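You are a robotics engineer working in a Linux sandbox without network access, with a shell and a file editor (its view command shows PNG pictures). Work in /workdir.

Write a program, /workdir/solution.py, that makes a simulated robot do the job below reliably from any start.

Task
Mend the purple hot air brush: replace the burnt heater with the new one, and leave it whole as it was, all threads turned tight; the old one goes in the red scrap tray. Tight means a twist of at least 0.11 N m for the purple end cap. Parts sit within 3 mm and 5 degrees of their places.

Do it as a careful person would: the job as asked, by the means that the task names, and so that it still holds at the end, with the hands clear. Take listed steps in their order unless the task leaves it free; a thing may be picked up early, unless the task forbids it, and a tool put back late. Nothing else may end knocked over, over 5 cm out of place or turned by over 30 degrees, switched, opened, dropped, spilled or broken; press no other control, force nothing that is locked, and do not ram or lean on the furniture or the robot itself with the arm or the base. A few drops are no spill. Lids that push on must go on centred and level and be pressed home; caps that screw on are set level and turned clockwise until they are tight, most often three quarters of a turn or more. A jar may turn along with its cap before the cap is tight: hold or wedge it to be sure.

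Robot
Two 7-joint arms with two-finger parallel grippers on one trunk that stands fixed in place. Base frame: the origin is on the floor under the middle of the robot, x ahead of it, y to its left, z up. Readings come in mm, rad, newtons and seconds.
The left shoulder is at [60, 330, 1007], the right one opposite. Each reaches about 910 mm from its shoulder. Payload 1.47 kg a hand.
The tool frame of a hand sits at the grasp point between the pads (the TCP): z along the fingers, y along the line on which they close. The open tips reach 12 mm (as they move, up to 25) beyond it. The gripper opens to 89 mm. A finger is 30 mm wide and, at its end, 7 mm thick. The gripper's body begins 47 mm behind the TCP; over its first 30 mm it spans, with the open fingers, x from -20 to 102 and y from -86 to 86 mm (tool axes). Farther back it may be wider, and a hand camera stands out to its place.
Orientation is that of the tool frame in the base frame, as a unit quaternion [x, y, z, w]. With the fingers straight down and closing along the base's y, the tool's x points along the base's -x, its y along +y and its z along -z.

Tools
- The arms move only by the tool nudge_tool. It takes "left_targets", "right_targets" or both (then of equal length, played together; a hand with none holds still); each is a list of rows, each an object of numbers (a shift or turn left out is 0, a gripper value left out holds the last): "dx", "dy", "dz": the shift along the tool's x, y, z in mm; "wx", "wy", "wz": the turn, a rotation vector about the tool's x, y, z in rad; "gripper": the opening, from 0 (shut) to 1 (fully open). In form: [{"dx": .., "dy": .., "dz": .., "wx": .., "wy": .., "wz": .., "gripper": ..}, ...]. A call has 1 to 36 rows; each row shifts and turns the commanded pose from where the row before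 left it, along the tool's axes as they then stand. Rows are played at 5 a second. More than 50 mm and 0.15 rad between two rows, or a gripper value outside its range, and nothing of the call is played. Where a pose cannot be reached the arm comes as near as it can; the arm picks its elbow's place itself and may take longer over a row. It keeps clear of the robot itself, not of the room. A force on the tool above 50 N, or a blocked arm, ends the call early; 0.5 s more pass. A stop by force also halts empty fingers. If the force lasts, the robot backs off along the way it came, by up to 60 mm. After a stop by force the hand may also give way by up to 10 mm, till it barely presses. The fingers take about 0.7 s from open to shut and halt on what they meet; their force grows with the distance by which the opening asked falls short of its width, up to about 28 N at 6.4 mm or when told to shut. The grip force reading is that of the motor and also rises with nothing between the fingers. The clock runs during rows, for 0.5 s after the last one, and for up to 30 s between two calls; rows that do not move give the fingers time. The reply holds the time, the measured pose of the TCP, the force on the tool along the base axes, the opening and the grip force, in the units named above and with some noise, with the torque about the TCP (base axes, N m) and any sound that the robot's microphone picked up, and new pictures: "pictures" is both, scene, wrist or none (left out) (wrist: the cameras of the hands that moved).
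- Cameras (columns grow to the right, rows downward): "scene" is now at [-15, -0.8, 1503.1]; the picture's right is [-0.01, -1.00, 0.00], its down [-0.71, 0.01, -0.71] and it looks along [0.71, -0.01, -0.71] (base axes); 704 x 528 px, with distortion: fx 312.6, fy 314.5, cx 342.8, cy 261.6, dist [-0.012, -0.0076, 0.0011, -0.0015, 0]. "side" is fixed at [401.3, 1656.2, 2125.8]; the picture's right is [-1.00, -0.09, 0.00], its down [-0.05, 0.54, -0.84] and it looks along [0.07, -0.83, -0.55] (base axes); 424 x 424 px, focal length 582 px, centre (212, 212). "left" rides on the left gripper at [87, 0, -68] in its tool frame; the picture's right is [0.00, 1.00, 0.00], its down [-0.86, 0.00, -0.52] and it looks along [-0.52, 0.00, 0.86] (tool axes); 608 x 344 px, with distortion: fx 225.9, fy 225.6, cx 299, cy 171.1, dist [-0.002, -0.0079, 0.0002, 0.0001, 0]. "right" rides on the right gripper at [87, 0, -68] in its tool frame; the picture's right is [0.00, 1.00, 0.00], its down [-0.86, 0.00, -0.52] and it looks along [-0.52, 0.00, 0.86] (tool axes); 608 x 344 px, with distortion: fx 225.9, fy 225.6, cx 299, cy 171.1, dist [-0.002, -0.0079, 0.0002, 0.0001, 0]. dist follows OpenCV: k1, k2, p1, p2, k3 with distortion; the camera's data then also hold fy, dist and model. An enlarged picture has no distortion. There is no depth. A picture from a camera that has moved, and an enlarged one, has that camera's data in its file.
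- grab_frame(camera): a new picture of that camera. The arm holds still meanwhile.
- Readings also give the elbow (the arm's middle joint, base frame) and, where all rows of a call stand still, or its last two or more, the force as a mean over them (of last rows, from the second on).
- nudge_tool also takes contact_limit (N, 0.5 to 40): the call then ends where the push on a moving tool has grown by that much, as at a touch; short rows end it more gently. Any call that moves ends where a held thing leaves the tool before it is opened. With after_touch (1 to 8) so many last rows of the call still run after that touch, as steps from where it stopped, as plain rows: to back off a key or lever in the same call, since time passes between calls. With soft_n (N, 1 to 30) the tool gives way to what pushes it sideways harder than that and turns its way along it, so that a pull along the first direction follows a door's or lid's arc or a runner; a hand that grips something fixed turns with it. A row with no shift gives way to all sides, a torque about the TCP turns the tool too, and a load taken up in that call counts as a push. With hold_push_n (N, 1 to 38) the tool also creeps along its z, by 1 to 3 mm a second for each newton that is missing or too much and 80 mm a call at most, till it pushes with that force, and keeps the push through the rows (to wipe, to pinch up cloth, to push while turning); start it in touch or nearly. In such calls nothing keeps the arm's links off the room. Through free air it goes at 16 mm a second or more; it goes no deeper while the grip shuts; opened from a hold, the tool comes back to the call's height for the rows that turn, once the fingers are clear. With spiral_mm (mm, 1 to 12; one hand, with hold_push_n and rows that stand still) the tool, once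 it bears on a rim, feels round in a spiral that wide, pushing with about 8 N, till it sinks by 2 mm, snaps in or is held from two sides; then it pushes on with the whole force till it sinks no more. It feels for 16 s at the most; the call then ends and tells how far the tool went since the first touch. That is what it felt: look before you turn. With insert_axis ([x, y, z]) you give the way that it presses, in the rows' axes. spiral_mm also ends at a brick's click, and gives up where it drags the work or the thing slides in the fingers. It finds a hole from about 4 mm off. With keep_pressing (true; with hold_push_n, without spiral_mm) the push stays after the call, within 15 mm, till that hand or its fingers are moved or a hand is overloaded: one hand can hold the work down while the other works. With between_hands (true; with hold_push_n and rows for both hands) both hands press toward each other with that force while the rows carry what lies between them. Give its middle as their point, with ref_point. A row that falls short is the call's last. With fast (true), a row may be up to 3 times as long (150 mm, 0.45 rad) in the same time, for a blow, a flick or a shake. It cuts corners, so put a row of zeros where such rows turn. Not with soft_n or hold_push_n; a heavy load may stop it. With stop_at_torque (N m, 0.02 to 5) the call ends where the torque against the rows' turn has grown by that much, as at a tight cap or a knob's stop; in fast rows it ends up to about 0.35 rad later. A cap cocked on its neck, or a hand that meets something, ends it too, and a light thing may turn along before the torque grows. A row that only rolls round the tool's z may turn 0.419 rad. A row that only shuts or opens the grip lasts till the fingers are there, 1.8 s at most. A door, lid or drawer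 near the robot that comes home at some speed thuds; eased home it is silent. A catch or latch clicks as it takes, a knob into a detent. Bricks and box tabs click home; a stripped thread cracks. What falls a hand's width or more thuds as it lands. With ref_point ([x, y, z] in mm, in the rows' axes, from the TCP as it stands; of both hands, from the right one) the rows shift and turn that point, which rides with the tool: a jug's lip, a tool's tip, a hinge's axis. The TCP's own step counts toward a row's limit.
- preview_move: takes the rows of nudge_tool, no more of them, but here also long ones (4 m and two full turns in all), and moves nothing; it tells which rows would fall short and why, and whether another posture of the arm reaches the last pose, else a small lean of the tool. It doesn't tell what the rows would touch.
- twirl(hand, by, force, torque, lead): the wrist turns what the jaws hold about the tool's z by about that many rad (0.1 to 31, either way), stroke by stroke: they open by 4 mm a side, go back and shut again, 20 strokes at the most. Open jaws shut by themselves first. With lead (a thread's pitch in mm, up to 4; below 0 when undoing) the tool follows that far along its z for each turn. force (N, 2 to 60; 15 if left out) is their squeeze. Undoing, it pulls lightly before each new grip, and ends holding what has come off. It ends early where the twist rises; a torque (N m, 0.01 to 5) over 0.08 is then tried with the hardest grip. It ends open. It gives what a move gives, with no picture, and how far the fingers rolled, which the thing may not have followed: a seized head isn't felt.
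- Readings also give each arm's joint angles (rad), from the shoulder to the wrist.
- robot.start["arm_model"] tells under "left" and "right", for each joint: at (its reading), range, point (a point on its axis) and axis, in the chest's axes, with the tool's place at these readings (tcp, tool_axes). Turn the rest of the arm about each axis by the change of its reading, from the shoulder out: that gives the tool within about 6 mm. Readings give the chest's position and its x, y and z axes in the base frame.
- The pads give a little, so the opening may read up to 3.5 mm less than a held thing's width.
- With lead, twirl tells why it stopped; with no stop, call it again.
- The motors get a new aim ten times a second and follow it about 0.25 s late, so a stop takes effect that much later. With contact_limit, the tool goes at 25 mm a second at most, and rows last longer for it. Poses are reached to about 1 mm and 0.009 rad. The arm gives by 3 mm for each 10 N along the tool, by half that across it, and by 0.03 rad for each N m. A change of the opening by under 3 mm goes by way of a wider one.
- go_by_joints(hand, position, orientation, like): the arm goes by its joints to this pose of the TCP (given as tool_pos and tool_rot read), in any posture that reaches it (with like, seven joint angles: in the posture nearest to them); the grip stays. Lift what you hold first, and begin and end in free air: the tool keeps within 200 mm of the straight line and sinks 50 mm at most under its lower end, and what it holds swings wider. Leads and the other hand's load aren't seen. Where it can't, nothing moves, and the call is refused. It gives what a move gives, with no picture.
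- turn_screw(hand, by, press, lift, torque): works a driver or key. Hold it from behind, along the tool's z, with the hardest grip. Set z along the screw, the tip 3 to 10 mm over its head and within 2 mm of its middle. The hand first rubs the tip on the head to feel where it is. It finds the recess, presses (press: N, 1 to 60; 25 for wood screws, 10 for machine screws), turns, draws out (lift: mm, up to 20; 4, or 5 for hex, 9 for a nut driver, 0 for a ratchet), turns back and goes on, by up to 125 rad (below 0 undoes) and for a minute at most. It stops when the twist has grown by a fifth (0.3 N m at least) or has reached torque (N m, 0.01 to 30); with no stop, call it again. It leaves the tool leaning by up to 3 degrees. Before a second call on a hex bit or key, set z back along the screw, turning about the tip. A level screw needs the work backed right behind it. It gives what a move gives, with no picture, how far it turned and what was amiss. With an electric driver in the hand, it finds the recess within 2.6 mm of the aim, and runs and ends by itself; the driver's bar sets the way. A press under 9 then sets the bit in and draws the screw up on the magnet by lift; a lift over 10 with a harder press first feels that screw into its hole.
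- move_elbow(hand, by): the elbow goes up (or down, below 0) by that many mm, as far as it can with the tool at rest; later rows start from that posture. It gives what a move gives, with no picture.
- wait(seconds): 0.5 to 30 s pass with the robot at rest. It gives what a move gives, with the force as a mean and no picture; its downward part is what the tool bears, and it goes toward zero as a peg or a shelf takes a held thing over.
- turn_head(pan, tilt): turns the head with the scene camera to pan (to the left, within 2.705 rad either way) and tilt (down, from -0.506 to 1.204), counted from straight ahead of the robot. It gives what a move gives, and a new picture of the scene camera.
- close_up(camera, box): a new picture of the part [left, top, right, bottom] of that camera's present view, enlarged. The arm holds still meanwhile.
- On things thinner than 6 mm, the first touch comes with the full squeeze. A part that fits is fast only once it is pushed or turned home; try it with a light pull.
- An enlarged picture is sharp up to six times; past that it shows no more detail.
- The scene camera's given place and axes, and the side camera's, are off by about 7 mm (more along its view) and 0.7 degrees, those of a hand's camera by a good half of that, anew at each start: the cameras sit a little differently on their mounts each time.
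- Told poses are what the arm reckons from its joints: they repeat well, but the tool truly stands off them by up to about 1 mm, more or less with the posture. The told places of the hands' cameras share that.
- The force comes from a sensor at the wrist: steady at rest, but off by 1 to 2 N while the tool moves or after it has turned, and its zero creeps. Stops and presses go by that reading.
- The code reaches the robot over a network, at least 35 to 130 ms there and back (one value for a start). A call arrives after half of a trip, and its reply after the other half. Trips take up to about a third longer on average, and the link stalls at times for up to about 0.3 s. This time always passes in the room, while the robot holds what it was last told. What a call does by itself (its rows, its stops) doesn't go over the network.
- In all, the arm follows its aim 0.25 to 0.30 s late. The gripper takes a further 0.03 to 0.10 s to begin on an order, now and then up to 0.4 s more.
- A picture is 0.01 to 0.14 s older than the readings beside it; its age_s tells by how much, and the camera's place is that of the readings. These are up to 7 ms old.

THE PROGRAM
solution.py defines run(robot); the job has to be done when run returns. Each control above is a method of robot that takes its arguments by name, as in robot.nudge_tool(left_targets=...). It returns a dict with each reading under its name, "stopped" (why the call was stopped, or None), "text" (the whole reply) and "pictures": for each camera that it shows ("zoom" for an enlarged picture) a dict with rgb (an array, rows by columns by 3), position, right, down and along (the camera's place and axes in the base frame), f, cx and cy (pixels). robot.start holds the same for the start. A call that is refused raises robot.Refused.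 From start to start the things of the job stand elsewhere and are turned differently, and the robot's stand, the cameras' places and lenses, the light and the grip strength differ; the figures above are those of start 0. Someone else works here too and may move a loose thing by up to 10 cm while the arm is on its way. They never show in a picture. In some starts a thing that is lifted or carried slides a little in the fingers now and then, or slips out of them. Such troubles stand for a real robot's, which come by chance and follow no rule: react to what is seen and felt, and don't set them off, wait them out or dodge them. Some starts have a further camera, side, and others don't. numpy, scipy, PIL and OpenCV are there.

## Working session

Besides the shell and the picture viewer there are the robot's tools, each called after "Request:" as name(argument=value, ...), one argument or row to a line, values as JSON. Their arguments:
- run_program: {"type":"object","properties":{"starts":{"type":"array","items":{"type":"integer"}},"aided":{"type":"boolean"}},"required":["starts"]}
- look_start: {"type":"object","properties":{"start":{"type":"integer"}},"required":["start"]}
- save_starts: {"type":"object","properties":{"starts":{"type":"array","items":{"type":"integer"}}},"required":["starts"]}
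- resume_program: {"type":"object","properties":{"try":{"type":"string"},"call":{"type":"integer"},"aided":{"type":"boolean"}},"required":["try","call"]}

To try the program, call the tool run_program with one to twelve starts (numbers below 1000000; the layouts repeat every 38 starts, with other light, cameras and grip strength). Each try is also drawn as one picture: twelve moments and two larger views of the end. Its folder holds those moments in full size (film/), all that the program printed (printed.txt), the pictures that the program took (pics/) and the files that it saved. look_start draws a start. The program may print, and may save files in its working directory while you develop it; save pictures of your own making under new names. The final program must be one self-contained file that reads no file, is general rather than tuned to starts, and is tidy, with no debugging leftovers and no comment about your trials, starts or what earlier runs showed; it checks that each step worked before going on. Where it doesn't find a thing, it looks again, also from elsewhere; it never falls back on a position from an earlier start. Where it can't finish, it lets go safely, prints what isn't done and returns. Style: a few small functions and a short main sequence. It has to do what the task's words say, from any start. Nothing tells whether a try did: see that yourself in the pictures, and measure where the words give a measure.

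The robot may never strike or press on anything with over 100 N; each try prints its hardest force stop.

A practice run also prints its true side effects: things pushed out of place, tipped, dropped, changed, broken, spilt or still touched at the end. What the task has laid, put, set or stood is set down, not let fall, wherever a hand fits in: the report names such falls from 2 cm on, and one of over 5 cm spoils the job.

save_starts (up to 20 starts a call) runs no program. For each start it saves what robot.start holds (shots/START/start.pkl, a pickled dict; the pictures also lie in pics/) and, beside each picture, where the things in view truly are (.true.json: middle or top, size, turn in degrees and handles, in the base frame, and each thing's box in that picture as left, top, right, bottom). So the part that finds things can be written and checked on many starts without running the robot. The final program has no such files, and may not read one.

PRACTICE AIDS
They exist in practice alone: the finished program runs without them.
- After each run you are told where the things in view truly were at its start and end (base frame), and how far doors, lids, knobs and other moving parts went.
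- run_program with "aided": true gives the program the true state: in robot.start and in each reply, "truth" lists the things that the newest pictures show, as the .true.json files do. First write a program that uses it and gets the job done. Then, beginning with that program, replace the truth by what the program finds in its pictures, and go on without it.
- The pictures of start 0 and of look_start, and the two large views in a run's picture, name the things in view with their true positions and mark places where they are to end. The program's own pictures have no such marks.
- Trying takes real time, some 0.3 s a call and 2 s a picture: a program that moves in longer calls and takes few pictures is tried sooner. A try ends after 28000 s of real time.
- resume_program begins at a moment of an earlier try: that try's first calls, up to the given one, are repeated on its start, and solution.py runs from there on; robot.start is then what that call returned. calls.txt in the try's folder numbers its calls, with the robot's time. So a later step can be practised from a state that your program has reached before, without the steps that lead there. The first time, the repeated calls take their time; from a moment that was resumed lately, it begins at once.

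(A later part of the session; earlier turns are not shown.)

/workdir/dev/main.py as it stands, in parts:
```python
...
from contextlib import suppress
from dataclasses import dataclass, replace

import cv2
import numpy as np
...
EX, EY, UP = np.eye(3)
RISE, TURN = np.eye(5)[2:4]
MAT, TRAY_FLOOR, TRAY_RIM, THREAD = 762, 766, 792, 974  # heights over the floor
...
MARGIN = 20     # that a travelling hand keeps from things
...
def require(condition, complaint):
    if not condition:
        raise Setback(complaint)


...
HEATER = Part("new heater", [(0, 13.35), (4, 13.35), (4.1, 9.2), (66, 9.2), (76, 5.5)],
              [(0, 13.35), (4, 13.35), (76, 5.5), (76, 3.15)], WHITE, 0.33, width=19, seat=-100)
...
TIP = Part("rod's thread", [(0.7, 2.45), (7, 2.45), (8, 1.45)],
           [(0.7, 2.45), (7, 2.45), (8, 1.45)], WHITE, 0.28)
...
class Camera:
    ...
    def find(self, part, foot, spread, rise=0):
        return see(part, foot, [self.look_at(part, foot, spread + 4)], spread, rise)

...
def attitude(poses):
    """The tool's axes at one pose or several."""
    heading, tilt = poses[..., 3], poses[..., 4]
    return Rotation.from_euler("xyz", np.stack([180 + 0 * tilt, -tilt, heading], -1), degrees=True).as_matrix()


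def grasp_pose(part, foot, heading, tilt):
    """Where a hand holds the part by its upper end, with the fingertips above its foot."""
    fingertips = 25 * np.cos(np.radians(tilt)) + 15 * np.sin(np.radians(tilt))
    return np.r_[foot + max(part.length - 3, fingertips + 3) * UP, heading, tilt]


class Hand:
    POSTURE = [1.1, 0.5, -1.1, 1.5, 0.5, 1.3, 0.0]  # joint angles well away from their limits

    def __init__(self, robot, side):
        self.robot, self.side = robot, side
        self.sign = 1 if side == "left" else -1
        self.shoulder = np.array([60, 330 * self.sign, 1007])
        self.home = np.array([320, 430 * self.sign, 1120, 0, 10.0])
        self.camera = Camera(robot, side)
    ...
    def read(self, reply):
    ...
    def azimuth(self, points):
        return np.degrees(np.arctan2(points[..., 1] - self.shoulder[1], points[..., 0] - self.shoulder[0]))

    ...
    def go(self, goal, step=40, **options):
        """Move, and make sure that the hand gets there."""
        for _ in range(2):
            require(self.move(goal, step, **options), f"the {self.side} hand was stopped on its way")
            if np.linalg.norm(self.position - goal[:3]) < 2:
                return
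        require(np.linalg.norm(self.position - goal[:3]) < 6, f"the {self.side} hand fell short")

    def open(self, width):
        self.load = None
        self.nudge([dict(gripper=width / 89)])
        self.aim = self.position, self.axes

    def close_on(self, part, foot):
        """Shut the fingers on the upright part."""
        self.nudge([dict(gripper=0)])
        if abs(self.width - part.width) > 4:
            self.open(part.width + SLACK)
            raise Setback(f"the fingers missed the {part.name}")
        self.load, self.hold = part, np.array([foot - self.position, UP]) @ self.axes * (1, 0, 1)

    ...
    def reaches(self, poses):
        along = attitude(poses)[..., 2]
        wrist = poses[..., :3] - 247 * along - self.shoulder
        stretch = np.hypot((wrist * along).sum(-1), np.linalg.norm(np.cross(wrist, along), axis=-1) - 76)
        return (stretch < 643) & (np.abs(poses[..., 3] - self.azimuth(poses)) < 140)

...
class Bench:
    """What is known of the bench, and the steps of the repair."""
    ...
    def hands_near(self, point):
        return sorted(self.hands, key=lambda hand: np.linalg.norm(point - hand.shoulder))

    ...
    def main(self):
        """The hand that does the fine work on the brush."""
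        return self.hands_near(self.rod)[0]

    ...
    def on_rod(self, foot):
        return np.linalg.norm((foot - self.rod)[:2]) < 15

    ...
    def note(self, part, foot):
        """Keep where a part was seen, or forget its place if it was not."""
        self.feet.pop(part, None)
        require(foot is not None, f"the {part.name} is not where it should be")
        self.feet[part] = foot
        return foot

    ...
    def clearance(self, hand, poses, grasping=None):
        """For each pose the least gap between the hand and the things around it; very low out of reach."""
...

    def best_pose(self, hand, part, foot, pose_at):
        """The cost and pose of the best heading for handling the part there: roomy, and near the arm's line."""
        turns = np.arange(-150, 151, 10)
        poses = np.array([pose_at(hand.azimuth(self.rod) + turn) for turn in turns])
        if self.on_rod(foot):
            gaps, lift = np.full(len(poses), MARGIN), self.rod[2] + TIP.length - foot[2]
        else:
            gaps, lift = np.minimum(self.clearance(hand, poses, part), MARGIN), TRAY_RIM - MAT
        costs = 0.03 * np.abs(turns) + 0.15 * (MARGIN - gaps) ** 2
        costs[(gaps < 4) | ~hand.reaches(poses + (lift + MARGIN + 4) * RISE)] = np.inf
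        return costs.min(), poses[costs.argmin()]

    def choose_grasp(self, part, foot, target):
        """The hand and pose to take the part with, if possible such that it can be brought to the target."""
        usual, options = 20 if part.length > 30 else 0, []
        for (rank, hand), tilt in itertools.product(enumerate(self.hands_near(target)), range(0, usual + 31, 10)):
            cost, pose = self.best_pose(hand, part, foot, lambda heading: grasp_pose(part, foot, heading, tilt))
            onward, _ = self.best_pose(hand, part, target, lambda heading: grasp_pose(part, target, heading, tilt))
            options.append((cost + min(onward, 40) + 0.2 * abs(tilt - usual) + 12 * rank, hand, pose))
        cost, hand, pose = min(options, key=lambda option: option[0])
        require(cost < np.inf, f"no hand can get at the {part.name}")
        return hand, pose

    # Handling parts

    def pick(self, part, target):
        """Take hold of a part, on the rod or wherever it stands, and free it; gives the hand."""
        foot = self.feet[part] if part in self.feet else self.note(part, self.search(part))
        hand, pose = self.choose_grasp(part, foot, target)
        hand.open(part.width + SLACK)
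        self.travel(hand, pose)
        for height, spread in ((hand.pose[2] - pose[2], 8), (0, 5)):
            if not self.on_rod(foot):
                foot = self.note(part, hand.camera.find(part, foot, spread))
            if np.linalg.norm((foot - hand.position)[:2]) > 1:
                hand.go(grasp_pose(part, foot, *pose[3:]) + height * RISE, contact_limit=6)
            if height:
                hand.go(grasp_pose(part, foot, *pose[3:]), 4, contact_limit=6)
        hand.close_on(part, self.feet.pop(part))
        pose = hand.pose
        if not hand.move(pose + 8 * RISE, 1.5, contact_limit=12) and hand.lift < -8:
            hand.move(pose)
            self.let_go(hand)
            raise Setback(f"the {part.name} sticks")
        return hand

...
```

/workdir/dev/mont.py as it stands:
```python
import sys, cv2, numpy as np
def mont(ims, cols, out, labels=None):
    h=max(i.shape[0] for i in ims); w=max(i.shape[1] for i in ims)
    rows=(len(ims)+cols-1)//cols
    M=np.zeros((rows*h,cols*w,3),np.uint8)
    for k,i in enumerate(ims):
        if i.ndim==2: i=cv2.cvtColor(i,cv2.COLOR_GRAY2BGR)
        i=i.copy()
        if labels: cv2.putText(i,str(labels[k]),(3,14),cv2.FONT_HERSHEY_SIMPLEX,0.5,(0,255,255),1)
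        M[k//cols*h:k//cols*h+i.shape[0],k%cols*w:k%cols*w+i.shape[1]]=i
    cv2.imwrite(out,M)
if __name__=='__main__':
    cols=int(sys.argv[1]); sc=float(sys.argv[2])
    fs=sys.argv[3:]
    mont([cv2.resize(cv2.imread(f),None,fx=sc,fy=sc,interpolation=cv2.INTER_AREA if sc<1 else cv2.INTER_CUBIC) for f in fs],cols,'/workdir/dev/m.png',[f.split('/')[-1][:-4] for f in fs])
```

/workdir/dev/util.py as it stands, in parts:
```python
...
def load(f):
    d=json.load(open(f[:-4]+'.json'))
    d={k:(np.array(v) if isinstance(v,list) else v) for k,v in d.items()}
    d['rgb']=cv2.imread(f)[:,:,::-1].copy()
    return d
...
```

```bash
                hand.go(grasp_pose(CAP, foot + 6 * UP, np.mean(ends), tilt + 10), fast=True)
                return self.note(CAP, hand.camera.find(CAP, foot, 4, 3))
        raise Setback("the end cap turns without end")

    # The steps

    def clear_hands(self):
        """Stand whatever a hand still holds on the mat, and take the hands away."""
        for hand in self.hands:
            if hand.load and hand.width < hand.load.width - 8:
                hand.open(hand.load.width + SLACK)
            if hand.load:
                self.set_down(hand, self.free_spot(hand))
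            self.rest(hand)

    def survey(self):
        """Find the brush and the mat, and calibrate the cameras on the end cap."""
        self.rod = self.find_brush()
        cells, mat = self.patch(GREEN, MAT)
        require(mat.sum() > 3000, "the mat is not in sight")
        self.mat = np.array([cells[mat].min(0), cells[mat].max(0)])
        for hand, doubt in zip(self.hands_near(self.rod), (20, 0.7)):
            self.feet = {part: self.seat(part) for part in (CAP, BARREL, DIFFUSER, SLEEVE, BURNT)}
            views = self.views_from(hand, self.rod + 72 * UP, [(0, 35), (-90, 0), (0, 0), (90, 0)], self.rod + 12 * UP, 42)
            cap = hand.camera.calibrate(views, self.rod, doubt)
            if hand is self.main:
                self.rod = cap
        self.rest(hand)
        self.head.calibrate([self.head.look_at(CAP, self.rod, 35)], self.rod, 0.3)

    def find_spare(self):
        self.note(HEATER, self.search(HEATER))

    def unscrew_cap(self):
        def undo(hand, pose):
            hand.move(pose, fast=True)
            return not hand.tug()
        rise = (self.turn_cap(1, undo) - self.seat(CAP)) * UP
        self.rod = self.rod + rise
        self.feet.update({part: self.seat(part) for part, foot in self.feet.items() if self.on_rod(foot)})

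    def take_off(self, part):
        spot = self.free_spot(self.main)
        if part is not CAP:
            self.sight_rod()
        self.set_down(self.pick(part, spot), spot)

    def scrap(self, part):
        tray = self.find_tray()
        self.sight_rod()
        foot = self.set_down(self.pick(part, tray), tray)
        self.clear_hands()
        require(np.linalg.norm(self.find_tray() - foot) < 45, f"the {part.name} is not in the tray")

    def put_on(self, part):
        self.sight_rod()
        hand = self.pick(part, self.seat(part))
        require(hand is self.main, f"the {part.name} has to change hands")
        self.thread(hand)
        if part is HEATER:
            hand.lower(6, 8, 0.6)
            hand.move(hand.pose + 0.3 * hand.lift * RISE)
            require(hand.tug(), f"the {part.name} has not snapped in")
            hand.lower(5, 8, 0.6)
        self.let_go(hand)
        foot = self.note(part, self.find_on_rod(part))
        require(np.linalg.norm(foot - self.seat(part)) < 2.8, f"the {part.name} is not on its seat")

    def tighten_cap(self):
        def tighten(hand, pose):
            hand.move(pose, hold_push_n=4, stop_at_torque=0.08)
            twists = [hand.twist]
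            while hand.pose[3] > pose[3] + 6:
                hand.move(hand.pose - 6 * TURN)
                twists.append(hand.twist)
                if min(twists[-2:]) > TIGHT:
                    return True
            return False
        self.turn_cap(-1, tighten)

    def persist(self, step, *parts):
        """Try a step until it works, each time with empty hands; tells whether it did."""
        for _ in range(TRIES):
            try:
                self.clear_hands()
                step(*parts)
                return True
            except (Setback, self.robot.Refused) as reason:
                print(f"Setback: {reason}.")
        return False


def describe(step, *parts):
    return " ".join([step.__name__.replace("_", " "), *(f"the {part.name}" for part in parts)])


def run(robot):
    bench = Bench(robot)
    steps = [(bench.survey,), (bench.find_spare,), (bench.unscrew_cap,),
             *((bench.take_off, part) for part in (CAP, BARREL, DIFFUSER, SLEEVE)),
             (bench.scrap, BURNT),
             *((bench.put_on, part) for part in (HEATER, SLEEVE, DIFFUSER, BARREL, CAP)),
             (bench.tighten_cap,)]
    while steps and bench.persist(*steps[0]):
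        steps.pop(0)
    if not bench.persist(bench.clear_hands):
        steps.append((bench.clear_hands,))
    print("Not done: " + "; ".join(describe(*step) for step in steps) + "." if steps else "The brush is mended.")
E
sed -i 's/{self.side_of(hand)}/{hand.side}/' dev/main.py
cat > dev/hooks.py <<'E'


# ---- development logging ----
import pickle, time, traceback
np.set_printoptions(precision=1, suppress=True, linewidth=200)
LOG = dict(pics=[], fits=[]); NOW = [0.0]; TRUE = {}
NAMES = {'end cap': 'purple end cap'}
class Spy:
    def __init__(s, r): s._r = r; s.start = r.start; s.Refused = r.Refused
    def __getattr__(s, name):
        f = getattr(s._r, name)
        def call(**kw):
            r = f(**kw)
            NOW[0] = r.get('time_s', NOW[0])
            if 'zoom' in r.get('pictures', {}):
                p = r['pictures']['zoom']; p['id'] = len(LOG['pics']); p['cam'] = kw['camera']; p['t'] = NOW[0]
                p['truth'] = {t['name']: t for t in r.pop('truth', [])}
                LOG['pics'].append(dict(p, rgb=cv2.imencode('.png', p['rgb'])[1]))
            side = kw.get('hand') or next((k[:-8] for k in kw if k.endswith('_targets')), None)
            if side:
                opts = {k: v for k, v in kw.items() if not isinstance(v, list) and k != 'hand'}
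                extra = [l for l in r['text'].split('\n') if not l.startswith(('left', 'right', 'chest', 'head ', 'time_s', 'truth', 'stopped in'))]
                e = Rotation.from_quat(r[side + '_tool_rot']).as_euler('xyz', degrees=True)
                print(f"  m[{NOW[0]}] {side[0]} {name[:5]} n{len(kw.get(side + '_targets', []))}", opts or '', np.r_[r[side + '_tool_pos'], e[2], -e[1]], 'F', np.array(r[side + '_contact_force']), 'Tz', r[side + '_torque'][2], 'w', r[side + '_gripper_width'], 'q', np.array(r[side + '_joint angles']), 'STOP ' + r['stopped'][:110] if r['stopped'] else '', extra or '')
            return r
        return call
_fit = fit
def fit(part, foot, axis, views, freedoms, hinge=EY):
    t = time.process_time(); out = _fit(part, foot, axis, views, freedoms, hinge)
    tr = views[-1].picture.get('truth', {}).get(NAMES.get(part.name, part.name))
    err = '' if not tr else f"err {out[0] + out[1] * part.length / 2 - tr['centre']} tilt {tr['tilt']} yaw {tr['yaw']}"
    ids = [v.picture['id'] for v in views]
    print(f" f{len(LOG['fits'])} {part.name} {views[0].picture['cam'][0]}{ids} k{len(freedoms)}", out[0], 'd', out[0] - foot, 'lean %.1f' % np.degrees(np.arccos(min(1, out[1] @ axis / np.linalg.norm(axis) ** 2))), 's %.2f' % out[2], err)
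    LOG['fits'].append(dict(part=part.name, foot=foot, axis=axis, ids=ids, cams=[(v.eye, v.axes) for v in views], freedoms=freedoms, hinge=hinge, out=out))
    return out
def wrap(cls, name, show=False):
    f = getattr(cls, name)
    def g(s, *a, **k):
        if not show: print(f"S[{NOW[0]}] {name}", [x.name for x in a if isinstance(x, Part)])
        out = f(s, *a, **k)
        if show: print(f" r {name}", show(s, out))
        return out
    g.__name__ = name; setattr(cls, name, g)
for n in 'survey find_spare unscrew_cap take_off scrap put_on tighten_cap search thread set_down'.split(): wrap(Bench, n)
for n in 'find_tray free_spot'.split(): wrap(Bench, n, lambda s, o: (o, LOG['pics'][-1]['truth'].get('scrap', {}).get('top')))
wrap(Bench, 'choose_grasp', lambda s, o: (o[0].side, o[1]))
wrap(Hand, 'tug', lambda s, o: o)
wrap(Camera, 'calibrate', lambda s, o: (s.name, o, s.mount_error * [1, 1, 1, 573, 573, 573]))
_run = run
def run(robot):
    try: _run(Spy(robot))
    except Exception: print('CRASH', traceback.format_exc())
    pickle.dump(LOG, open('log.pkl', 'wb')); print('END', NOW[0], 'cpu', round(time.process_time()), ' ' * 2500)
E
cat > dev/b.sh <<'E'
#!/bin/bash
cd /workdir; cat dev/main.py dev/hooks.py $@ > solution.py; python3 -c "import solution"
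E
chmod +x dev/b.sh; dev/b.sh; df -h /workdir | tail -1
cat > dev/t8.py <<'E'
import sys,pickle,time; sys.path.insert(0,'/workdir/dev')
from main import *
np.set_printoptions(precision=0,suppress=True,linewidth=200)
class R: start=pickle.load(open('/workdir/shots/0/start.pkl','rb'))
LAY=[((570,90),(74,-42),(105,-220)),((620,140),(-63,-129),(105,-220)),((620,90),(-50,-82),(51,-188)),((620,40),(-16,-72),(105,-220)),((620,140),(-32,-176),(105,-220)),((570,140),(49,69),(32,-182)),((570,40),(25,-69),(10,-224)),((570,90),(-75,56),(54,-191)),((570,40),(50,-31),(105,-220)),((570,140),(9,-215),(105,-220)),((670,40),(56,-20),(105,-220)),((670,190),(-3,68),(105,-220)),((620,190),(-74,-191),(45,-180)),((670,90),(47,-53),(17,-215)),((520,40),(-5,-75),(105,-220)),((670,140),(-73,-33),(56,-194)),((520,90),(24,67),(81,-125)),((620,140),(56,3),(3,-201)),((570,90),(19,-68),(105,-220)),((620,140),(60,-61),(105,-220)),((620,140),(-55,10),(105,-220)),((670,140),(56,0),(105,-220))]
for i,(b,h,t) in enumerate(LAY):
    B=Bench(R); B.rod=np.r_[b,979.]; B.mat=np.array([np.r_[b,762]+[-85,-295,0],np.r_[b,762]+[185,295,0]],float)
    B.feet={p:np.r_[np.add(b,o),762.] for p,o in ((CAP,(-45,230)),(BARREL,(45,230)),(DIFFUSER,(45,140)),(SLEEVE,(135,230)),(HEATER,h))}
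    out=[i,b,h]; t0=time.time()
    for part,foot,target in ((BURNT,B.seat(BURNT),np.r_[np.add(b,t),766.]),(HEATER,B.feet[HEATER],B.seat(HEATER))):
      try:
        B.feet[part]=foot
        hand,pose=B.choose_grasp(part,foot,target); hand.width=35; out+=[hand.side[0],pose[3:]]
        if part is HEATER: out+=['gap',B.clearance(hand,pose[None],part)]
        cl=lambda p:B.clearance(hand,p)
        a=B.above(hand,pose); out+=[int(a[2]-pose[2]),len(route(np.r_[B.rod+72*UP,hand.azimuth(B.rod),10] if hand is B.main else hand.home,a,cl))]
        hand.load=part; hand.width=19; hand.hold=np.array([foot-pose[:3],UP])@attitude(pose); del B.feet[part]
        c,p2=B.best_pose(hand,part,target,lambda hd:hand.placing(target,hd)); out+=['to',np.round(c),p2[3:]]
        out+=[len(route(B.above(hand,pose),B.above(hand,p2),cl)),'|']; hand.load=None; B.feet[part]=target
      except Setback as e: out.append(str(e))
    print(*out,'%.1fs'%(time.time()-t0))
E
python3 dev/t8.py
```

```text
/dev/vda        252G  2.3G   79G   3% /
0 (570, 90) (74, -42) r [39. 20.] 81 1 to 1.0 [19. 20.] 2 | l [85. 20.] gap [19.] 51 3 to 0.0 [-25.  20.] 2 | 1.6s
1 (620, 140) (-63, -129) r [40. 20.] 81 1 to 1.0 [20. 20.] 2 | l [-19.  20.] gap [55.] 51 2 to 0.0 [-19.  20.] 2 | 2.1s
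2 (620, 90) (-50, -82) r [37. 20.] 81 1 to 0.0 [37. 20.] 2 | l [-13.  20.] gap [23.] 51 2 to 0.0 [-23.  20.] 3 | 2.1s
3 (620, 40) (-16, -72) r [33. 20.] 81 1 to 0.0 [23. 20.] 2 | l [43. 20.] gap [17.] 51 3 to 0.0 [-27.  20.] 2 | 1.6s
4 (620, 140) (-32, -176) r [40. 20.] 81 1 to 1.0 [20. 20.] 2 | l [-19.  20.] gap [80.] 51 2 to 0.0 [-19.  20.] 2 | 1.8s
5 (570, 140) (49, 69) r [43. 20.] 81 1 to 0.0 [43. 20.] 2 | l [-60.  20.] gap [20.] 51 2 to 0.0 [-20.  20.] 3 | 2.1s
6 (570, 40) (25, -69) r [36. 20.] 81 1 to 1.0 [16. 20.] 2 | l [70. 20.] gap [15.] 51 2 to 0.0 [-30.  20.] 2 | 1.8s
7 (570, 90) (-75, 56) r [39. 20.] 81 1 to 0.0 [39. 20.] 2 | l [-25.  20.] gap [19.] 48 2 to 0.0 [-25.  20.] 3 | 2.2s
8 (570, 40) (50, -31) r [36. 20.] 81 1 to 1.0 [16. 20.] 2 | r [116.  10.] gap [5.] 93 2 to 0.0 [36. 10.] 2 | 1.9s
9 (570, 140) (9, -215) r [43. 20.] 81 1 to 1.0 [23. 20.] 2 | l [-20.  20.] gap [57.] 51 2 to 0.0 [-20.  20.] 2 | 1.8s
10 (670, 40) (56, -20) r [31. 20.] 81 1 to 0.0 [21. 20.] 2 | no hand can get at the new heater 0.4s
11 (670, 190) (-3, 68) r [40. 40.] 81 2 to 1.0 [10. 40.] 2 | l [-83.  40.] gap [16.] 48 2 to 0.0 [-13.  40.] 3 | 2.9s
12 (620, 190) (-74, -191) l [-14.  20.] 81 1 to 0.0 [-14.  20.] 2 | l [-14.  20.] gap [77.] 51 2 to 0.0 [-14.  20.] 2 | 2.2s
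13 (670, 90) (47, -53) r [35. 30.] 81 1 to 1.0 [15. 30.] 2 | r [95. 30.] gap [12.] 48 2 to 0.0 [35. 30.] 2 | 1.8s
14 (520, 40) (-5, -75) r [39. 20.] 81 1 to 1.0 [19. 20.] 2 | l [48. 20.] gap [17.] 51 3 to 0.0 [-32.  20.] 2 | 2.1s
15 (670, 140) (-73, -33) r [38. 30.] 81 1 to 0.0 [28. 30.] 2 | l [-17.  20.] gap [22.] 51 2 to 0.0 [-17.  20.] 2 | 2.0s
16 (520, 90) (24, 67) r [42. 20.] 81 1 to 0.0 [42. 20.] 3 | l [-78.  20.] gap [15.] 45 2 to 0.0 [-28.  20.] 3 | 2.3s
17 (620, 140) (56, 3) r [40. 20.] 81 1 to 0.0 [30. 20.] 2 | no hand can get at the new heater 0.6s
18 (570, 90) (19, -68) r [39. 20.] 81 1 to 1.0 [19. 20.] 2 | l [75. 20.] gap [15.] 84 2 to 0.0 [-25.  20.] 2 | 2.0s
19 (620, 140) (60, -61) r [40. 20.] 81 1 to 1.0 [20. 20.] 2 | l [71. 20.] gap [22.] 51 3 to 0.0 [-19.  20.] 2 | 1.6s
20 (620, 140) (-55, 10) r [40. 20.] 81 1 to 1.0 [20. 20.] 2 | no hand can get at the new heater 0.4s
21 (670, 140) (56, 0) r [38. 30.] 81 1 to 1.0 [ 8. 30.] 2 | no hand can get at the new heater 0.4s
```

```bash
cd /workdir && cat > dev/t9.py <<'E'
import sys,pickle,time; sys.path.insert(0,'/workdir/dev')
from main import *
np.set_printoptions(precision=0,suppress=True,linewidth=200)
class R: start=pickle.load(open('/workdir/shots/0/start.pkl','rb'))
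for b,h in [((620,140),(56,3)),((570,40),(50,-31)),((670,40),(56,-20)),((670,140),(56,0)),((620,140),(-55,10)),((620,140),(0,55)),((620,140),(0,-55)),((670,90),(40,40))]:
    B=Bench(R); B.rod=np.r_[b,979.]; B.mat=np.array([np.r_[b,762]+[-85,-295,0],np.r_[b,762]+[185,295,0]],float)
    foot=np.r_[np.add(b,h),762.]
    for ex in (0,8):
        out=[]
        for hand in B.hands:
            for tilt in (-10,0,10,20,30,40,50,60):
                poses=np.array([grasp_pose(HEATER,foot+ex*UP,hd,tilt) for hd in range(-180,180,5)])
                g=np.where(hand.reaches(poses+54*RISE),B.clearance(hand,poses,HEATER),-1000)
                if g.max()>0: out.append('%s%d:%d@%d'%(hand.side[0],tilt,g.max(),poses[g.argmax(),3]))
        print(b,h,ex,*out)
E
python3 dev/t9.py; ls runs/016_start3/film; python3 dev/mont.py 2 1 runs/016_start3/film/11* runs/016_start8/film/07*
```

```text
(620, 140) (56, 3) 0 l-10:9@5 l10:3@-150 l20:0@-145 l30:1@-130 l40:0@-120
(620, 140) (56, 3) 8 l-10:9@5 l10:8@-145 l20:7@-145 l30:3@-130 l40:0@-120
(570, 40) (50, -31) 0 l-10:11@-30 l0:0@105 l10:3@110 l20:0@-160 l30:1@80 l40:0@75 r-10:11@-30 r0:0@125 r10:5@120 r20:4@120 r30:5@130 r40:3@130 r50:3@105 r60:5@115
(570, 40) (50, -31) 8 l-10:11@-30 l0:0@105 l10:8@105 l20:6@95 l30:1@80 l40:0@75 r-10:11@-30 r0:0@125 r10:8@105 r20:8@110 r30:9@120 r40:10@125 r50:7@120 r60:5@115
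(670, 40) (56, -20) 0 r30:0@90 r40:2@90 r50:3@90 r60:2@90
(670, 40) (56, -20) 8 r30:0@90 r40:3@95 r50:3@90 r60:2@90
(670, 140) (56, 0) 0
(670, 140) (56, 0) 8
(620, 140) (-55, 10) 0 l-10:1@-155 l10:4@-35 l20:1@15 l30:2@-30 l40:3@-10 l50:3@-40 l60:5@-30 r-10:8@170 r10:4@-35 r20:1@15 r30:2@-30 r40:3@-10 r50:3@-40 r60:5@-30
(620, 140) (-55, 10) 8 l-10:7@-155 l10:8@-45 l20:7@-45 l30:7@-40 l40:10@-20 l50:10@-10 l60:9@-10 r-10:8@170 r10:8@-45 r20:7@-45 r30:7@-40 r40:10@-20 r50:10@-10 r60:9@-10
(620, 140) (0, 55) 0 l-10:8@90 l10:3@-115 l20:1@-65 l30:1@-140 l40:2@-90 l50:3@-115 l60:5@-110
(620, 140) (0, 55) 8 l-10:8@70 l10:8@-125 l20:6@-125 l30:6@-120 l40:10@-95 l50:9@-90 l60:5@-110
(620, 140) (0, -55) 0 l-10:8@-90 l10:3@65 l20:1@115 l30:1@40 l40:2@90 l50:3@65 l60:5@70 r-10:8@-90 r10:3@65 r20:1@115 r30:1@40 r40:2@90 r50:3@65 r60:5@70
(620, 140) (0, -55) 8 l-10:8@-110 l10:8@55 l20:6@55 l30:6@60 l40:10@85 l50:9@85 l60:5@70 r-10:8@-100 r10:8@55 r20:6@55 r30:6@60 r40:10@85 r50:9@90 r60:5@70
(670, 90) (40, 40) 0 l-10:9@45 l10:4@-110 l20:1@-110 l30:2@-115 l40:2@-110 l50:3@-105 l60:3@-105
(670, 90) (40, 40) 8 l-10:9@45 l10:8@-105 l20:8@-100 l30:7@-105 l40:7@-110 l50:4@-105 l60:3@-105
00_0s.png
01_18s.png
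02_37s.png
03_61s.png
04_81s.png
05_101s.png
06_120s.png
07_142s.png
08_169s.png
09_219s.png
10_273s.png
11_310s.png
```

```bash
cd /workdir && cat > dev/ed.py <<'E'
def sub(*pairs, f='/workdir/dev/main.py'):
    s=open(f).read()
    for a,b in zip(pairs[::2],pairs[1::2]):
        assert s.count(a)==1,(s.count(a),a)
        s=s.replace(a,b)
    open(f,'w').write(s)
def between(a,b,new,f='/workdir/dev/main.py'):
    s=open(f).read(); assert s.count(a)==1,(s.count(a),a); i=s.index(a); j=s.index(b,i+1)
    open(f,'w').write(s[:i]+new+s[j:])
E
cd dev && python3 - <<'E'
from ed import *
between('def grasp_pose','class Hand','''def grasp_pose(part, foot, heading, tilt, back=0):
    """Where a hand holds the part by its upper end, with the fingertips above its foot, or so much farther back."""
    fingertips = 25 * np.cos(np.radians(tilt)) + 15 * np.sin(np.radians(abs(tilt)))
    pose = np.r_[foot + max(part.length - 3, fingertips + 3) * UP, heading, tilt]
    return pose - np.r_[back * attitude(pose)[:, 2], 0, 0]


''')
between('    def best_pose','    # Handling','''    def best_pose(self, hand, part, foot, pose_at):
        """The cost and pose of the best heading for handling the part there: roomy, and near the arm's line."""
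        turns = np.arange(-150, 151, 5)
        poses = np.array([pose_at(hand.azimuth(self.rod) + turn) for turn in turns])
        if self.on_rod(foot):
            gaps, lift = np.full(len(poses), MARGIN), self.rod[2] + TIP.length - foot[2]
        else:
            gaps, lift = self.clearance(hand, poses, part), TRAY_RIM - MAT
        costs = 0.03 * np.abs(turns) + 0.2 * np.maximum(15 - gaps, 0) ** 2
        costs[(gaps < 3) | ~hand.reaches(poses + (lift + MARGIN + 4) * RISE)] = np.inf
        return costs.min(), poses[costs.argmin()]

    def choose_grasp(self, part, foot, target):
        """The hand and pose to take the part with, if possible such that it can be brought to the target."""
        usual, backs = (20, (0, 9)) if part.length > 30 else (0, (0,))
        hands, options = self.hands_near(target), []
        for hand, tilt, back in itertools.product(hands, range(-10, usual + 31, 10), backs):
            cost, pose = self.best_pose(hand, part, foot, partial(grasp_pose, part, foot, tilt=tilt, back=back))
            onward, _ = self.best_pose(hand, part, target, partial(grasp_pose, part, target, tilt=tilt, back=back))
            cost += min(onward, 20) + 0.2 * abs(tilt - usual) + 0.5 * back + 15 * hands.index(hand)
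            options.append((cost, hand, pose))
        cost, hand, pose = min(options, key=lambda option: option[0])
        require(cost < np.inf, f"no hand can get at the {part.name}")
        return hand, pose

''')
between('        for height, spread in','        hand.close_on(part, self.feet','''        for height in (hand.pose[2] - pose[2], 0):
            if not self.on_rod(foot):
                pose[:3] += self.note(part, hand.camera.find(part, foot, 8 if height else 5)) - foot
                foot = self.feet[part]
            if np.linalg.norm(pose[:2] - hand.position[:2]) > 1:
                hand.go(pose + height * RISE, contact_limit=6)
            if height:
                hand.go(pose, 4, contact_limit=6)
''')
sub('from dataclasses import dataclass, replace\n','from dataclasses import dataclass, replace\nfrom functools import partial\n')
E
cd ..; python3 dev/t8.py | sed -n '4p;9p;11,14p;18p;21,22p'; dev/b.sh
```

```text
3 (620, 40) (-16, -72) r [33. 20.] 81 1 to 0.0 [23. 20.] 2 | l [33. 20.] gap [15.] 51 3 to 0.0 [-27.  20.] 2 | 2.1s
8 (570, 40) (50, -31) r [36. 20.] 81 1 to 0.0 [26. 20.] 2 | l [-30. -10.] gap [12.] 45 3 to 1.0 [-60. -10.] 3 | 1.7s
10 (670, 40) (56, -20) r [31. 20.] 81 1 to 0.0 [26. 20.] 2 | r [96. 40.] gap [7.] 81 1 to 0.0 [31. 40.] 3 | 1.3s
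11 (670, 190) (-3, 68) r [40. 40.] 81 2 to 1.0 [10. 40.] 2 | l [-58.  20.] gap [12.] 84 2 to 0.0 [-13.  20.] 3 | 3.7s
12 (620, 190) (-74, -191) l [-14.  20.] 81 1 to 0.0 [-14.  20.] 2 | l [-14.  20.] gap [77.] 51 2 to 0.0 [-14.  20.] 2 | 2.8s
13 (670, 90) (47, -53) r [35. 30.] 81 1 to 0.0 [20. 30.] 3 | l [49. 40.] gap [9.] 81 2 to 0.0 [-21.  40.] 2 | 2.2s
17 (620, 140) (56, 3) r [40. 20.] 81 1 to 0.0 [40. 20.] 3 | l [  1. -10.] gap [9.] 90 2 to 1.0 [-59. -10.] 3 | 1.8s
20 (620, 140) (-55, 10) r [40. 20.] 81 1 to 0.0 [25. 20.] 2 | l [-49.  20.] gap [9.] 81 2 to 0.0 [-19.  20.] 3 | 2.5s
21 (670, 140) (56, 0) r [38. 30.] 81 1 to 1.0 [18. 30.] 2 | no hand can get at the new heater 0.7s
```

Request:
run_program(
  starts=[0,17],
  aided=true,
)

```text
start 0: the program ran to its end; ended at 777 s after 476 calls; force stops 0; side effects: none; picture: runs/017_start0/film.png
truly, at the start (base frame, mm): bristle barrel middle [570.0, 90.0, 924.0], turned -90.0 degrees; new heater middle [644.0, 48.0, 800.0], turned 112.0 degrees; purple end cap middle [570.0, 90.0, 987.0], turned -90.0 degrees; scrap top [675.0, -130.0, 766.0], turned -90.0 degrees
truly, at the end (base frame, mm): bristle barrel middle [567.0, 90.0, 931.0], turned -88.0 degrees; new heater middle [568.0, 90.0, 919.0], turned 8.0 degrees; purple end cap middle [567.0, 90.0, 994.0], turned 159.0 degrees; burnt heater middle [682.0, -130.0, 804.0], turned -105.0 degrees; scrap top [675.0, -130.0, 766.0], turned -90.0 degrees

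start 17: the program ran to its end; ended at 755 s after 429 calls; force stops 0; side effects: none; picture: runs/017_start17/film.png
truly, at the start (base frame, mm): bristle barrel middle [620.0, 140.0, 924.0], turned -90.0 degrees; new heater middle [676.0, 143.0, 800.0], turned -58.0 degrees; purple end cap middle [620.0, 140.0, 987.0], turned -90.0 degrees; scrap top [623.0, -61.0, 766.0], turned -79.0 degrees
truly, at the end (base frame, mm): mica sleeve middle [737.0, 336.0, 800.0], turned -90.0 degrees; air diffuser middle [667.0, 284.0, 769.0], turned -100.0 degrees; bristle barrel middle [655.0, 372.0, 812.0], turned -88.0 degrees; new heater middle [747.0, 15.0, 800.0], turned 54.0 degrees; purple end cap middle [578.0, 331.0, 774.0], turned -171.0 degrees; burnt heater middle [630.0, -61.0, 804.0], turned -106.0 degrees; scrap top [622.0, -61.0, 766.0], turned -79.0 degrees
```

```bash
cd /workdir; grep -v '^  m' runs/017_start0/printed.txt | sed -E 's/ +/ /g; s/\[ /[/g; s/ \]/]/g' | cut -c1-150
```

```text
S[8.1] survey []
 f0 end cap s[1] k2 [560.1 84.6 974.] d [6.1 0.6 0.] lean 0.0 s 0.46 err [-9.9 -5.4 -0.5] tilt 0 yaw -90.0
 f1 end cap l[3] k3 [569.9 89.9 977.6] d [9.8 5.3 3.6] lean 0.0 s 0.40 err [-0.1 -0.1 3.1] tilt 0 yaw -90.0
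 f2 end cap l[4] k3 [569.5 88.4 976.9] d [9.4 3.8 2.9] lean 0.0 s 0.49 err [-0.5 -1.6 2.4] tilt 0 yaw -90.0
 f3 end cap l[5] k3 [571.3 89.3 977.2] d [11.2 4.7 3.2] lean 0.0 s 0.45 err [1.3 -0.7 2.7] tilt 0 yaw -90.0
 f4 end cap l[6] k3 [570.7 91.5 977.4] d [10.6 6.9 3.4] lean 0.0 s 0.44 err [0.7 1.5 2.9] tilt 0 yaw -90.0
 r calibrate ('left', array([570. , 89.8, 974.1]), array([0.1, -0.3, 3.3, 0.7, 0. , -0.3]))
 f5 end cap r[7] k3 [569.1 88.7 971.8] d [-0.9 -1.1 -2.3] lean 0.0 s 0.44 err [-0.9 -1.3 -2.7] tilt 0 yaw -90.0
 f6 end cap r[8] k3 [567.4 91.2 972.8] d [-2.5 1.4 -1.3] lean 0.0 s 0.43 err [-2.6 1.2 -1.7] tilt 0 yaw -90.0
 f7 end cap r[9] k3 [568.6 87.6 973.5] d [-1.4 -2.2 -0.6] lean 0.0 s 0.45 err [-1.4 -2.4 -1.] tilt 0 yaw -90.0
 f8 end cap r[10] k3 [571.6 87.8 972.1] d [1.6 -2. -2.] lean 0.0 s 0.40 err [1.6 -2.2 -2.4] tilt 0 yaw -90.0
 r calibrate ('right', array([569.8, 89.9, 974.2]), array([-0.7, -1.9, -2.4, 0.4, 0.1, 1.5]))
 f9 end cap s[11] k3 [566.4 85.6 968.2] d [-3.6 -4.2 -5.9] lean 0.0 s 0.45 err [-3.6 -4.4 -6.3] tilt 0 yaw -90.0
 r calibrate ('scene', array([570. , 89.8, 974.1]), array([-1.5, -2.3, -0.3, -3.2, 2.1, -0.2]))
S[60.0] find_spare []
S[60.0] search ['new heater']
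 f10 new heater l[13] k2 [643.3 47. 762.] d [-0.7 -1.6 0.] lean 0.0 s 0.66 err [-0.7 -1. 0.] tilt 0 yaw 112.0
S[72.8] unscrew_cap []
 f11 end cap l[14] k3 [569.8 90. 973.7] d [-0.2 0.2 -2.9] lean 0.0 s 0.56 err [-0.2 -0. -0.8] tilt 0 yaw -90.0
 r tug True
 f12 end cap l[15] k3 [569.8 88.6 974.9] d [-0.2 -1.2 1.2] lean 0.0 s 0.54 err [-0.2 -0.4 -0.6] tilt 0 yaw -180.0
 r tug True
 f13 end cap l[16] k3 [569.4 87.9 976.3] d [-0.6 -1.9 1.5] lean 0.0 s 0.52 err [-0.6 -0.1 -1.2] tilt 0 yaw 90.0
 r tug True
 f14 end cap l[17] k3 [569.6 89.2 977.6] d [-0.4 -0.6 1.3] lean 0.0 s 0.56 err [-0.4 0.2 -0.9] tilt 0 yaw 0.0
 r tug True
 f15 end cap l[18] k3 [569.7 89.3 979.1] d [-0.3 -0.5 1.5] lean 0.0 s 0.54 err [-0.3 -0.7 -0.4] tilt 0 yaw -89.0
 r tug False
 f16 end cap l[19] k3 [570.4 89.7 979.7] d [0.5 -0.1 0.5] lean 0.0 s 0.55 err [0.4 0.7 -0.8] tilt 0 yaw -179.0
S[149.8] take_off ['end cap']
 r free_spot (array([528. , 309.8, 762.]), [675.0, -130.0, 766.0])
 r choose_grasp ('left', array([570. , 89.8, 1007.7, -25.2, 0.]))
S[162.9] set_down []
 f17 end cap l[21] k2 [527.6 309. 813.] d [0.1 -0.3 -0.] lean 0.0 s 0.54 err [-0.4 -0. -0.5] tilt 1 yaw -178.0
 f18 end cap l[21] k4 [527.6 308.9 812.8] d [0.1 -0.3 -0.1] lean 0.6 s 0.54 err [-0.5 -0. -0.7] tilt 1 yaw -178.0
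 f19 end cap l[22] k2 [528.6 308.6 762.] d [0.6 -1.2 0.] lean 0.0 s 0.41 err [-0.4 -0.4 0.5] tilt 0 yaw -179.0
S[183.0] take_off ['bristle barrel']
 r free_spot (array([604. , 261.8, 762.]), [675.0, -130.0, 766.0])
 f20 rod's thread l[24, 25] k3 [569.8 89.4 977.6] d [-0.1 -0.4 -0.5] lean 0.0 s 0.57 
 r choose_grasp ('left', array([569.8, 89.4, 974.6, -25.3, 20.]))
S[200.1] set_down []
 f21 bristle barrel l[26] k2 [604.8 261.2 812.5] d [0.3 -0.4 0.] lean 0.0 s 0.38 err [0.7 0.1 -0.5] tilt 0 yaw -89.0
 f22 bristle barrel l[26] k4 [604.6 261.3 813.2] d [0.1 -0.3 0.7] lean 0.9 s 0.38 err [1.3 -0.1 0.2] tilt 0 yaw -89.0
 f23 bristle barrel l[27] k2 [604.9 261.2 762.] d [1. -0.6 0.] lean 0.0 s 0.37 err [-0.1 0.2 0.] tilt 0 yaw -89.0
S[222.2] take_off ['air diffuser']
 r free_spot (array([531.8, -78.6, 762.]), [675.0, -130.0, 766.0])
 f24 rod's thread l[29, 30] k3 [570.1 89.8 978.9] d [0.2 0.4 0.3] lean 0.0 s 0.49 
 r choose_grasp ('right', array([570.1, 89.8, 989.1, 39.5, 10.]))
S[246.7] set_down []
 f25 air diffuser r[31] k2 [531. -79.1 812.8] d [-0.4 -0.2 0.] lean 0.0 s 0.55 err [0. -0.1 0.3] tilt 0 yaw -90.0
 f26 air diffuser r[31] k4 [530.1 -79.9 811.4] d [-1.3 -1. -1.4] lean 0.9 s 0.59 err [-0.8 -0.8 -1.1] tilt 0 yaw -90.0
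 f27 air diffuser r[32] k2 [531.1 -78.7 762.] d [-0.8 -0.1 0.] lean 0.0 s 0.52 err [0.1 0.3 0.5] tilt 0 yaw -90.0
S[267.4] take_off ['mica sleeve']
 r free_spot (array([704.1, 169.8, 762.]), [675.0, -130.0, 766.0])
 f28 rod's thread l[34, 35] k3 [570. 89.8 978.8] d [-0.1 0.1 -1.1] lean 0.0 s 0.44 
 r choose_grasp ('left', array([570. , 89.8, 955.8, -25.2, 20.]))
S[283.2] set_down []
 f29 mica sleeve l[36] k2 [705.3 168.5 807.5] d [0.3 -0.3 0.] lean 0.0 s 0.45 err [1.1 -0.4 0.5] tilt 0 yaw -109.0
 f30 mica sleeve l[36] k4 [704.7 169.2 805.8] d [-0.3 0.4 -1.7] lean 0.1 s 0.52 err [0.4 0.4 -1.2] tilt 0 yaw -109.0
 f31 mica sleeve l[37] k2 [704.5 169.3 762.] d [0.4 -0.5 0.] lean 0.0 s 0.62 err [0.5 0.3 0.] tilt 0 yaw -109.0
S[307.6] scrap ['burnt heater']
 r find_tray (array([682. , -130.2, 766.]), [675.0, -130.0, 766.0])
 f32 rod's thread l[39, 40] k3 [570.2 89.9 978.7] d [0.2 0.1 -1.1] lean 0.0 s 0.42 
 r choose_grasp ('right', array([570.2, 89.9, 951.7, 39.5, 20.]))
S[332.4] set_down []
 f33 burnt heater r[41] k2 [682.3 -129.9 814.3] d [0.1 0.4 0.] lean 0.0 s 0.64 err [0.2 0. 0.3] tilt 0 yaw -105.0
 f34 burnt heater r[41] k4 [681.2 -130.3 810.8] d [-1. 0. -3.5] lean 0.8 s 0.66 err [-1.3 -0.6 -3.2] tilt 0 yaw -105.0
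 f35 burnt heater r[42] k2 [682.1 -130.3 766.] d [0.1 -0.1 0.] lean 0.0 s 0.68 err [0.1 -0.3 0.] tilt 0 yaw -105.0
 r find_tray (array([678.2, -132.1, 766.]), [675.0, -130.0, 766.0])
S[356.4] put_on ['new heater']
 f36 rod's thread l[44, 45] k3 [570.2 90. 979.2] d [0. 0. -0.5] lean 0.0 s 0.50 
 r choose_grasp ('left', array([643.3, 47. , 835. , 79.8, 20.]))
 f37 new heater l[46] k2 [643.8 48.6 762.] d [0.5 1.6 0.] lean 0.0 s 0.65 err [-0.2 0.6 0.] tilt 0 yaw 112.0
 f38 new heater l[47] k2 [643.9 47.9 762.] d [0.1 -0.7 0.] lean 0.0 s 0.61 err [-0.1 -0.1 0.] tilt 0 yaw 112.0
S[378.5] thread []
 f39 new heater l[48] k2 [571.4 89.3 1008.3] d [0.9 -0.9 -0.] lean 0.0 s 0.41 err [0.5 -0.8 0.3] tilt 0 yaw 8.0
 f40 new heater l[48] k4 [568.9 90.8 996.] d [-1.6 0.7 -12.3] lean 3.5 s 0.37 err [-4.1 1.7 -12.1] tilt 0 yaw 8.0
 r tug False
Setback: the new heater has not snapped in.
 r free_spot (array([636.2, -26. , 762.]), [675.0, -130.0, 766.0])
S[408.1] set_down []
 f41 new heater l[50] k2 [635.3 -26.4 812.8] d [-0.3 -0.1 0.] lean 0.0 s 0.45 err [0.3 0.6 -0.2] tilt 0 yaw 8.0
 f42 new heater l[50] k4 [634.9 -26.4 809.1] d [-0.6 -0.1 -3.7] lean 1.6 s 0.47 err [-1. 1.1 -3.9] tilt 0 yaw 8.0
 f43 new heater l[51] k2 [636.1 -26.4 762.] d [-0.1 -0.4 0.] lean 0.0 s 0.66 err [0.1 0.6 0.] tilt 0 yaw 8.0
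S[433.7] put_on ['new heater']
 f44 rod's thread l[52, 53] k3 [569.5 89.5 979.7] d [-0.7 -0.5 -0.5] lean 0.0 s 0.52 
 r choose_grasp ('left', array([636.1, -26.4, 835. , -25.3, 20.]))
 f45 new heater l[54] k2 [636.2 -26.3 762.] d [0.1 0.1 0.] lean 0.0 s 0.66 err [0.2 0.7 0.] tilt 0 yaw 8.0
 f46 new heater l[55] k2 [636.4 -26.8 762.] d [0.2 -0.5 0.] lean 0.0 s 0.56 err [0.4 0.2 0.] tilt 0 yaw 8.0
S[455.7] thread []
 f47 new heater l[56] k2 [570.6 89.5 1009.2] d [-0.1 0.1 -0.] lean 0.0 s 0.39 err [0.4 0.4 0.2] tilt 0 yaw 8.0
 f48 new heater l[56] k4 [566.3 91.6 992.1] d [-4.4 2.2 -17.1] lean 2.1 s 0.37 err [-2.6 1.9 -17.] tilt 0 yaw 8.0
 r tug True
 f49 rod's thread l[57, 58] k3 [568.7 89.7 980.4] d [-0.8 0.2 -0.4] lean 0.0 s 0.43 
 f50 new heater l[57, 58] k3 [569.5 89.6 882.2] d [0.8 -0.1 -4.1] lean 0.0 s 0.49 err [0.5 -0.4 2.2] tilt 1 yaw 8.0
S[501.3] put_on ['mica sleeve']
 f51 rod's thread l[59, 60] k3 [569.1 90.1 980.5] d [0.4 0.4 -0.9] lean 0.0 s 0.30 
 r choose_grasp ('left', array([704.5, 169.3, 835. , -45.2, 20.]))
 f52 mica sleeve l[61] k2 [704.4 169.4 762.] d [-0.1 0.1 0.] lean 0.0 s 0.61 err [0.4 0.4 0.] tilt 0 yaw -109.0
 f53 mica sleeve l[62] k2 [704.7 169.1 762.] d [0.2 -0.3 0.] lean 0.0 s 0.48 err [0.7 0.1 0.] tilt 0 yaw -109.0
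S[517.7] thread []
 f54 mica sleeve l[63] k2 [568.6 89.9 1009.] d [0. -0.4 0.] lean 0.0 s 0.41 err [0.7 0. 0.] tilt 0 yaw -89.0
 f55 mica sleeve l[63] k4 [567.6 90.4 1007.2] d [-1. 0.1 -1.8] lean 0.0 s 0.48 err [-0.3 0.5 -1.8] tilt 0 yaw -89.0
 f56 rod's thread l[64, 65] k3 [566.6 91. 978.3] d [-2.5 0.9 -3.2] lean 0.0 s 0.43 
 f57 mica sleeve l[64, 65] k3 [566.5 91.3 883.7] d [-0.1 0.3 -4.6] lean 0.0 s 0.51 err [-0.5 0.3 -1.3] tilt 1 yaw -88.0
S[551.9] put_on ['air diffuser']
 f58 rod's thread l[66, 67] k3 [567.3 90.7 981.7] d [0.6 -0.3 2.5] lean 0.0 s 0.44 
 r choose_grasp ('left', array([531.1, -78.7, 790. , -25.3, 0.]))
 f59 air diffuser l[68] k2 [531.1 -79.1 762.] d [0. -0.4 0.] lean 0.0 s 0.54 err [0.1 -0.1 0.5] tilt 0 yaw -90.0
 f60 air diffuser l[69] k2 [532.3 -79. 762.] d [1.2 0. 0.] lean 0.0 s 0.59 err [1.3 -0. 0.5] tilt 0 yaw -90.0
S[570.4] thread []
 f61 air diffuser l[70] k2 [566.4 90.5 1010.2] d [-0.3 0.1 0.] lean 0.0 s 0.56 err [0.4 0.5 -0.3] tilt 0 yaw -90.0
 f62 air diffuser l[70] k4 [565.4 90.9 1009.2] d [-1.2 0.5 -1.] lean 0.5 s 0.59 err [-0.6 0.9 -1.3] tilt 0 yaw -90.0
 f63 rod's thread l[71, 72] k3 [567.3 90.7 980.2] d [0. 0. -2.6] lean 0.0 s 0.53 
 f64 air diffuser l[71, 72] k3 [567.5 90. 961.] d [0.2 -0.7 -5.2] lean 0.0 s 0.37 err [0.5 0. 0.5] tilt 1 yaw -92.0
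S[596.7] put_on ['bristle barrel']
 f65 rod's thread l[73, 74] k3 [567.6 90.1 981.2] d [0.3 -0.7 0.1] lean 0.0 s 0.52 
 r choose_grasp ('left', array([604.9, 261.2, 859. , -25.3, 20.]))
 f66 bristle barrel l[75] k2 [605.2 261. 762.] d [0.3 -0.3 0.] lean 0.0 s 0.36 err [0.2 -0. 0.] tilt 0 yaw -89.0
 f67 bristle barrel l[76] k2 [605.8 261.2 762.] d [0.5 0.2 0.] lean 0.0 s 0.35 err [0.8 0.2 0.] tilt 0 yaw -89.0
S[614.6] thread []
 f68 bristle barrel l[77] k2 [567.2 89.2 1011.1] d [0.6 -0.9 -0.] lean 0.0 s 0.35 err [1.5 -0.7 0.1] tilt 0 yaw -88.0
 f69 bristle barrel l[77] k4 [564.4 90.9 1010.3] d [-2.2 0.7 -0.8] lean 1.8 s 0.40 err [0.1 0.3 -0.8] tilt 0 yaw -88.0
 f70 rod's thread l[78, 79] k3 [566.7 90.6 980.3] d [-0.9 0.5 -1.9] lean 0.0 s 0.39 
 f71 bristle barrel l[78, 79] k3 [566.1 90.5 881.] d [-0.6 -0.1 -5.4] lean 0.0 s 0.35 err [0.1 0.5 -0.] tilt 1 yaw -87.0
S[647.0] put_on ['end cap']
 f72 rod's thread l[80, 81] k3 [566.4 90.7 979.9] d [-0.4 0.1 -1.5] lean 0.0 s 0.57 
 r choose_grasp ('left', array([528.6, 308.6, 790. , -25.3, 0.]))
 f73 end cap l[82] k2 [528. 309.1 762.] d [-0.6 0.5 0.] lean 0.0 s 0.42 err [0. 0.1 0.5] tilt 0 yaw -179.0
 f74 end cap l[83] k2 [529.2 308.5 762.] d [1.1 -0.6 0.] lean 0.0 s 0.47 err [1.2 -0.5 0.5] tilt 0 yaw -179.0
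S[665.4] thread []
 f75 end cap l[84] k2 [565.7 90.4 1008.5] d [0.2 -0.4 -0.] lean 0.0 s 0.48 err [0.7 -0.6 0.] tilt 0 yaw -179.0
 f76 end cap l[84] k4 [565. 90.7 1007.7] d [-0.5 -0.1 -0.8] lean 0.2 s 0.51 err [-0. -0.3 -0.8] tilt 0 yaw -179.0
 f77 rod's thread l[85, 86] k3 [572.6 87. 979.4] d [6.3 -3.7 -1.4] lean 0.0 s 0.05 
 f78 end cap l[85, 86] k3 [566.3 90.4 983.6] d [-0.1 -0.3 -4.8] lean 0.0 s 0.38 err [0.3 -0.6 0.1] tilt 1 yaw -179.0
S[687.1] tighten_cap []
 f79 end cap l[87] k3 [566.2 90.4 982.8] d [-0.1 0.1 -0.8] lean 0.0 s 0.52 err [0.2 -0.6 -0.7] tilt 1 yaw -179.0
 f80 end cap l[88] k3 [567.1 90.2 981.8] d [0.8 -0.1 -1.] lean 0.0 s 0.56 err [0.1 -0.8 -0.7] tilt 1 yaw -89.0
 f81 end cap l[89] k3 [567. 89.5 981.7] d [0.7 -0.9 -0.1] lean 0.0 s 0.57 err [-0. -0.5 -0.8] tilt 1 yaw 1.0
 f82 end cap l[90] k3 [566.6 88.7 980.8] d [0.3 -1.6 -0.9] lean 0.0 s 0.57 err [-0.4 -0.3 -0.7] tilt 1 yaw 91.0
 f83 end cap l[91] k3 [568.2 90.6 980.3] d [1.9 0.2 -0.5] lean 0.0 s 0.57 err [0.2 -0.4 -0.2] tilt 1 yaw -175.0
 f84 end cap l[92] k3 [567.7 90.5 980.1] d [1.5 0.1 -0.3] lean 0.0 s 0.49 err [0.7 0.5 -1.4] tilt 1 yaw 159.0
The brush is mended.
END 776.8 cpu 30 
```

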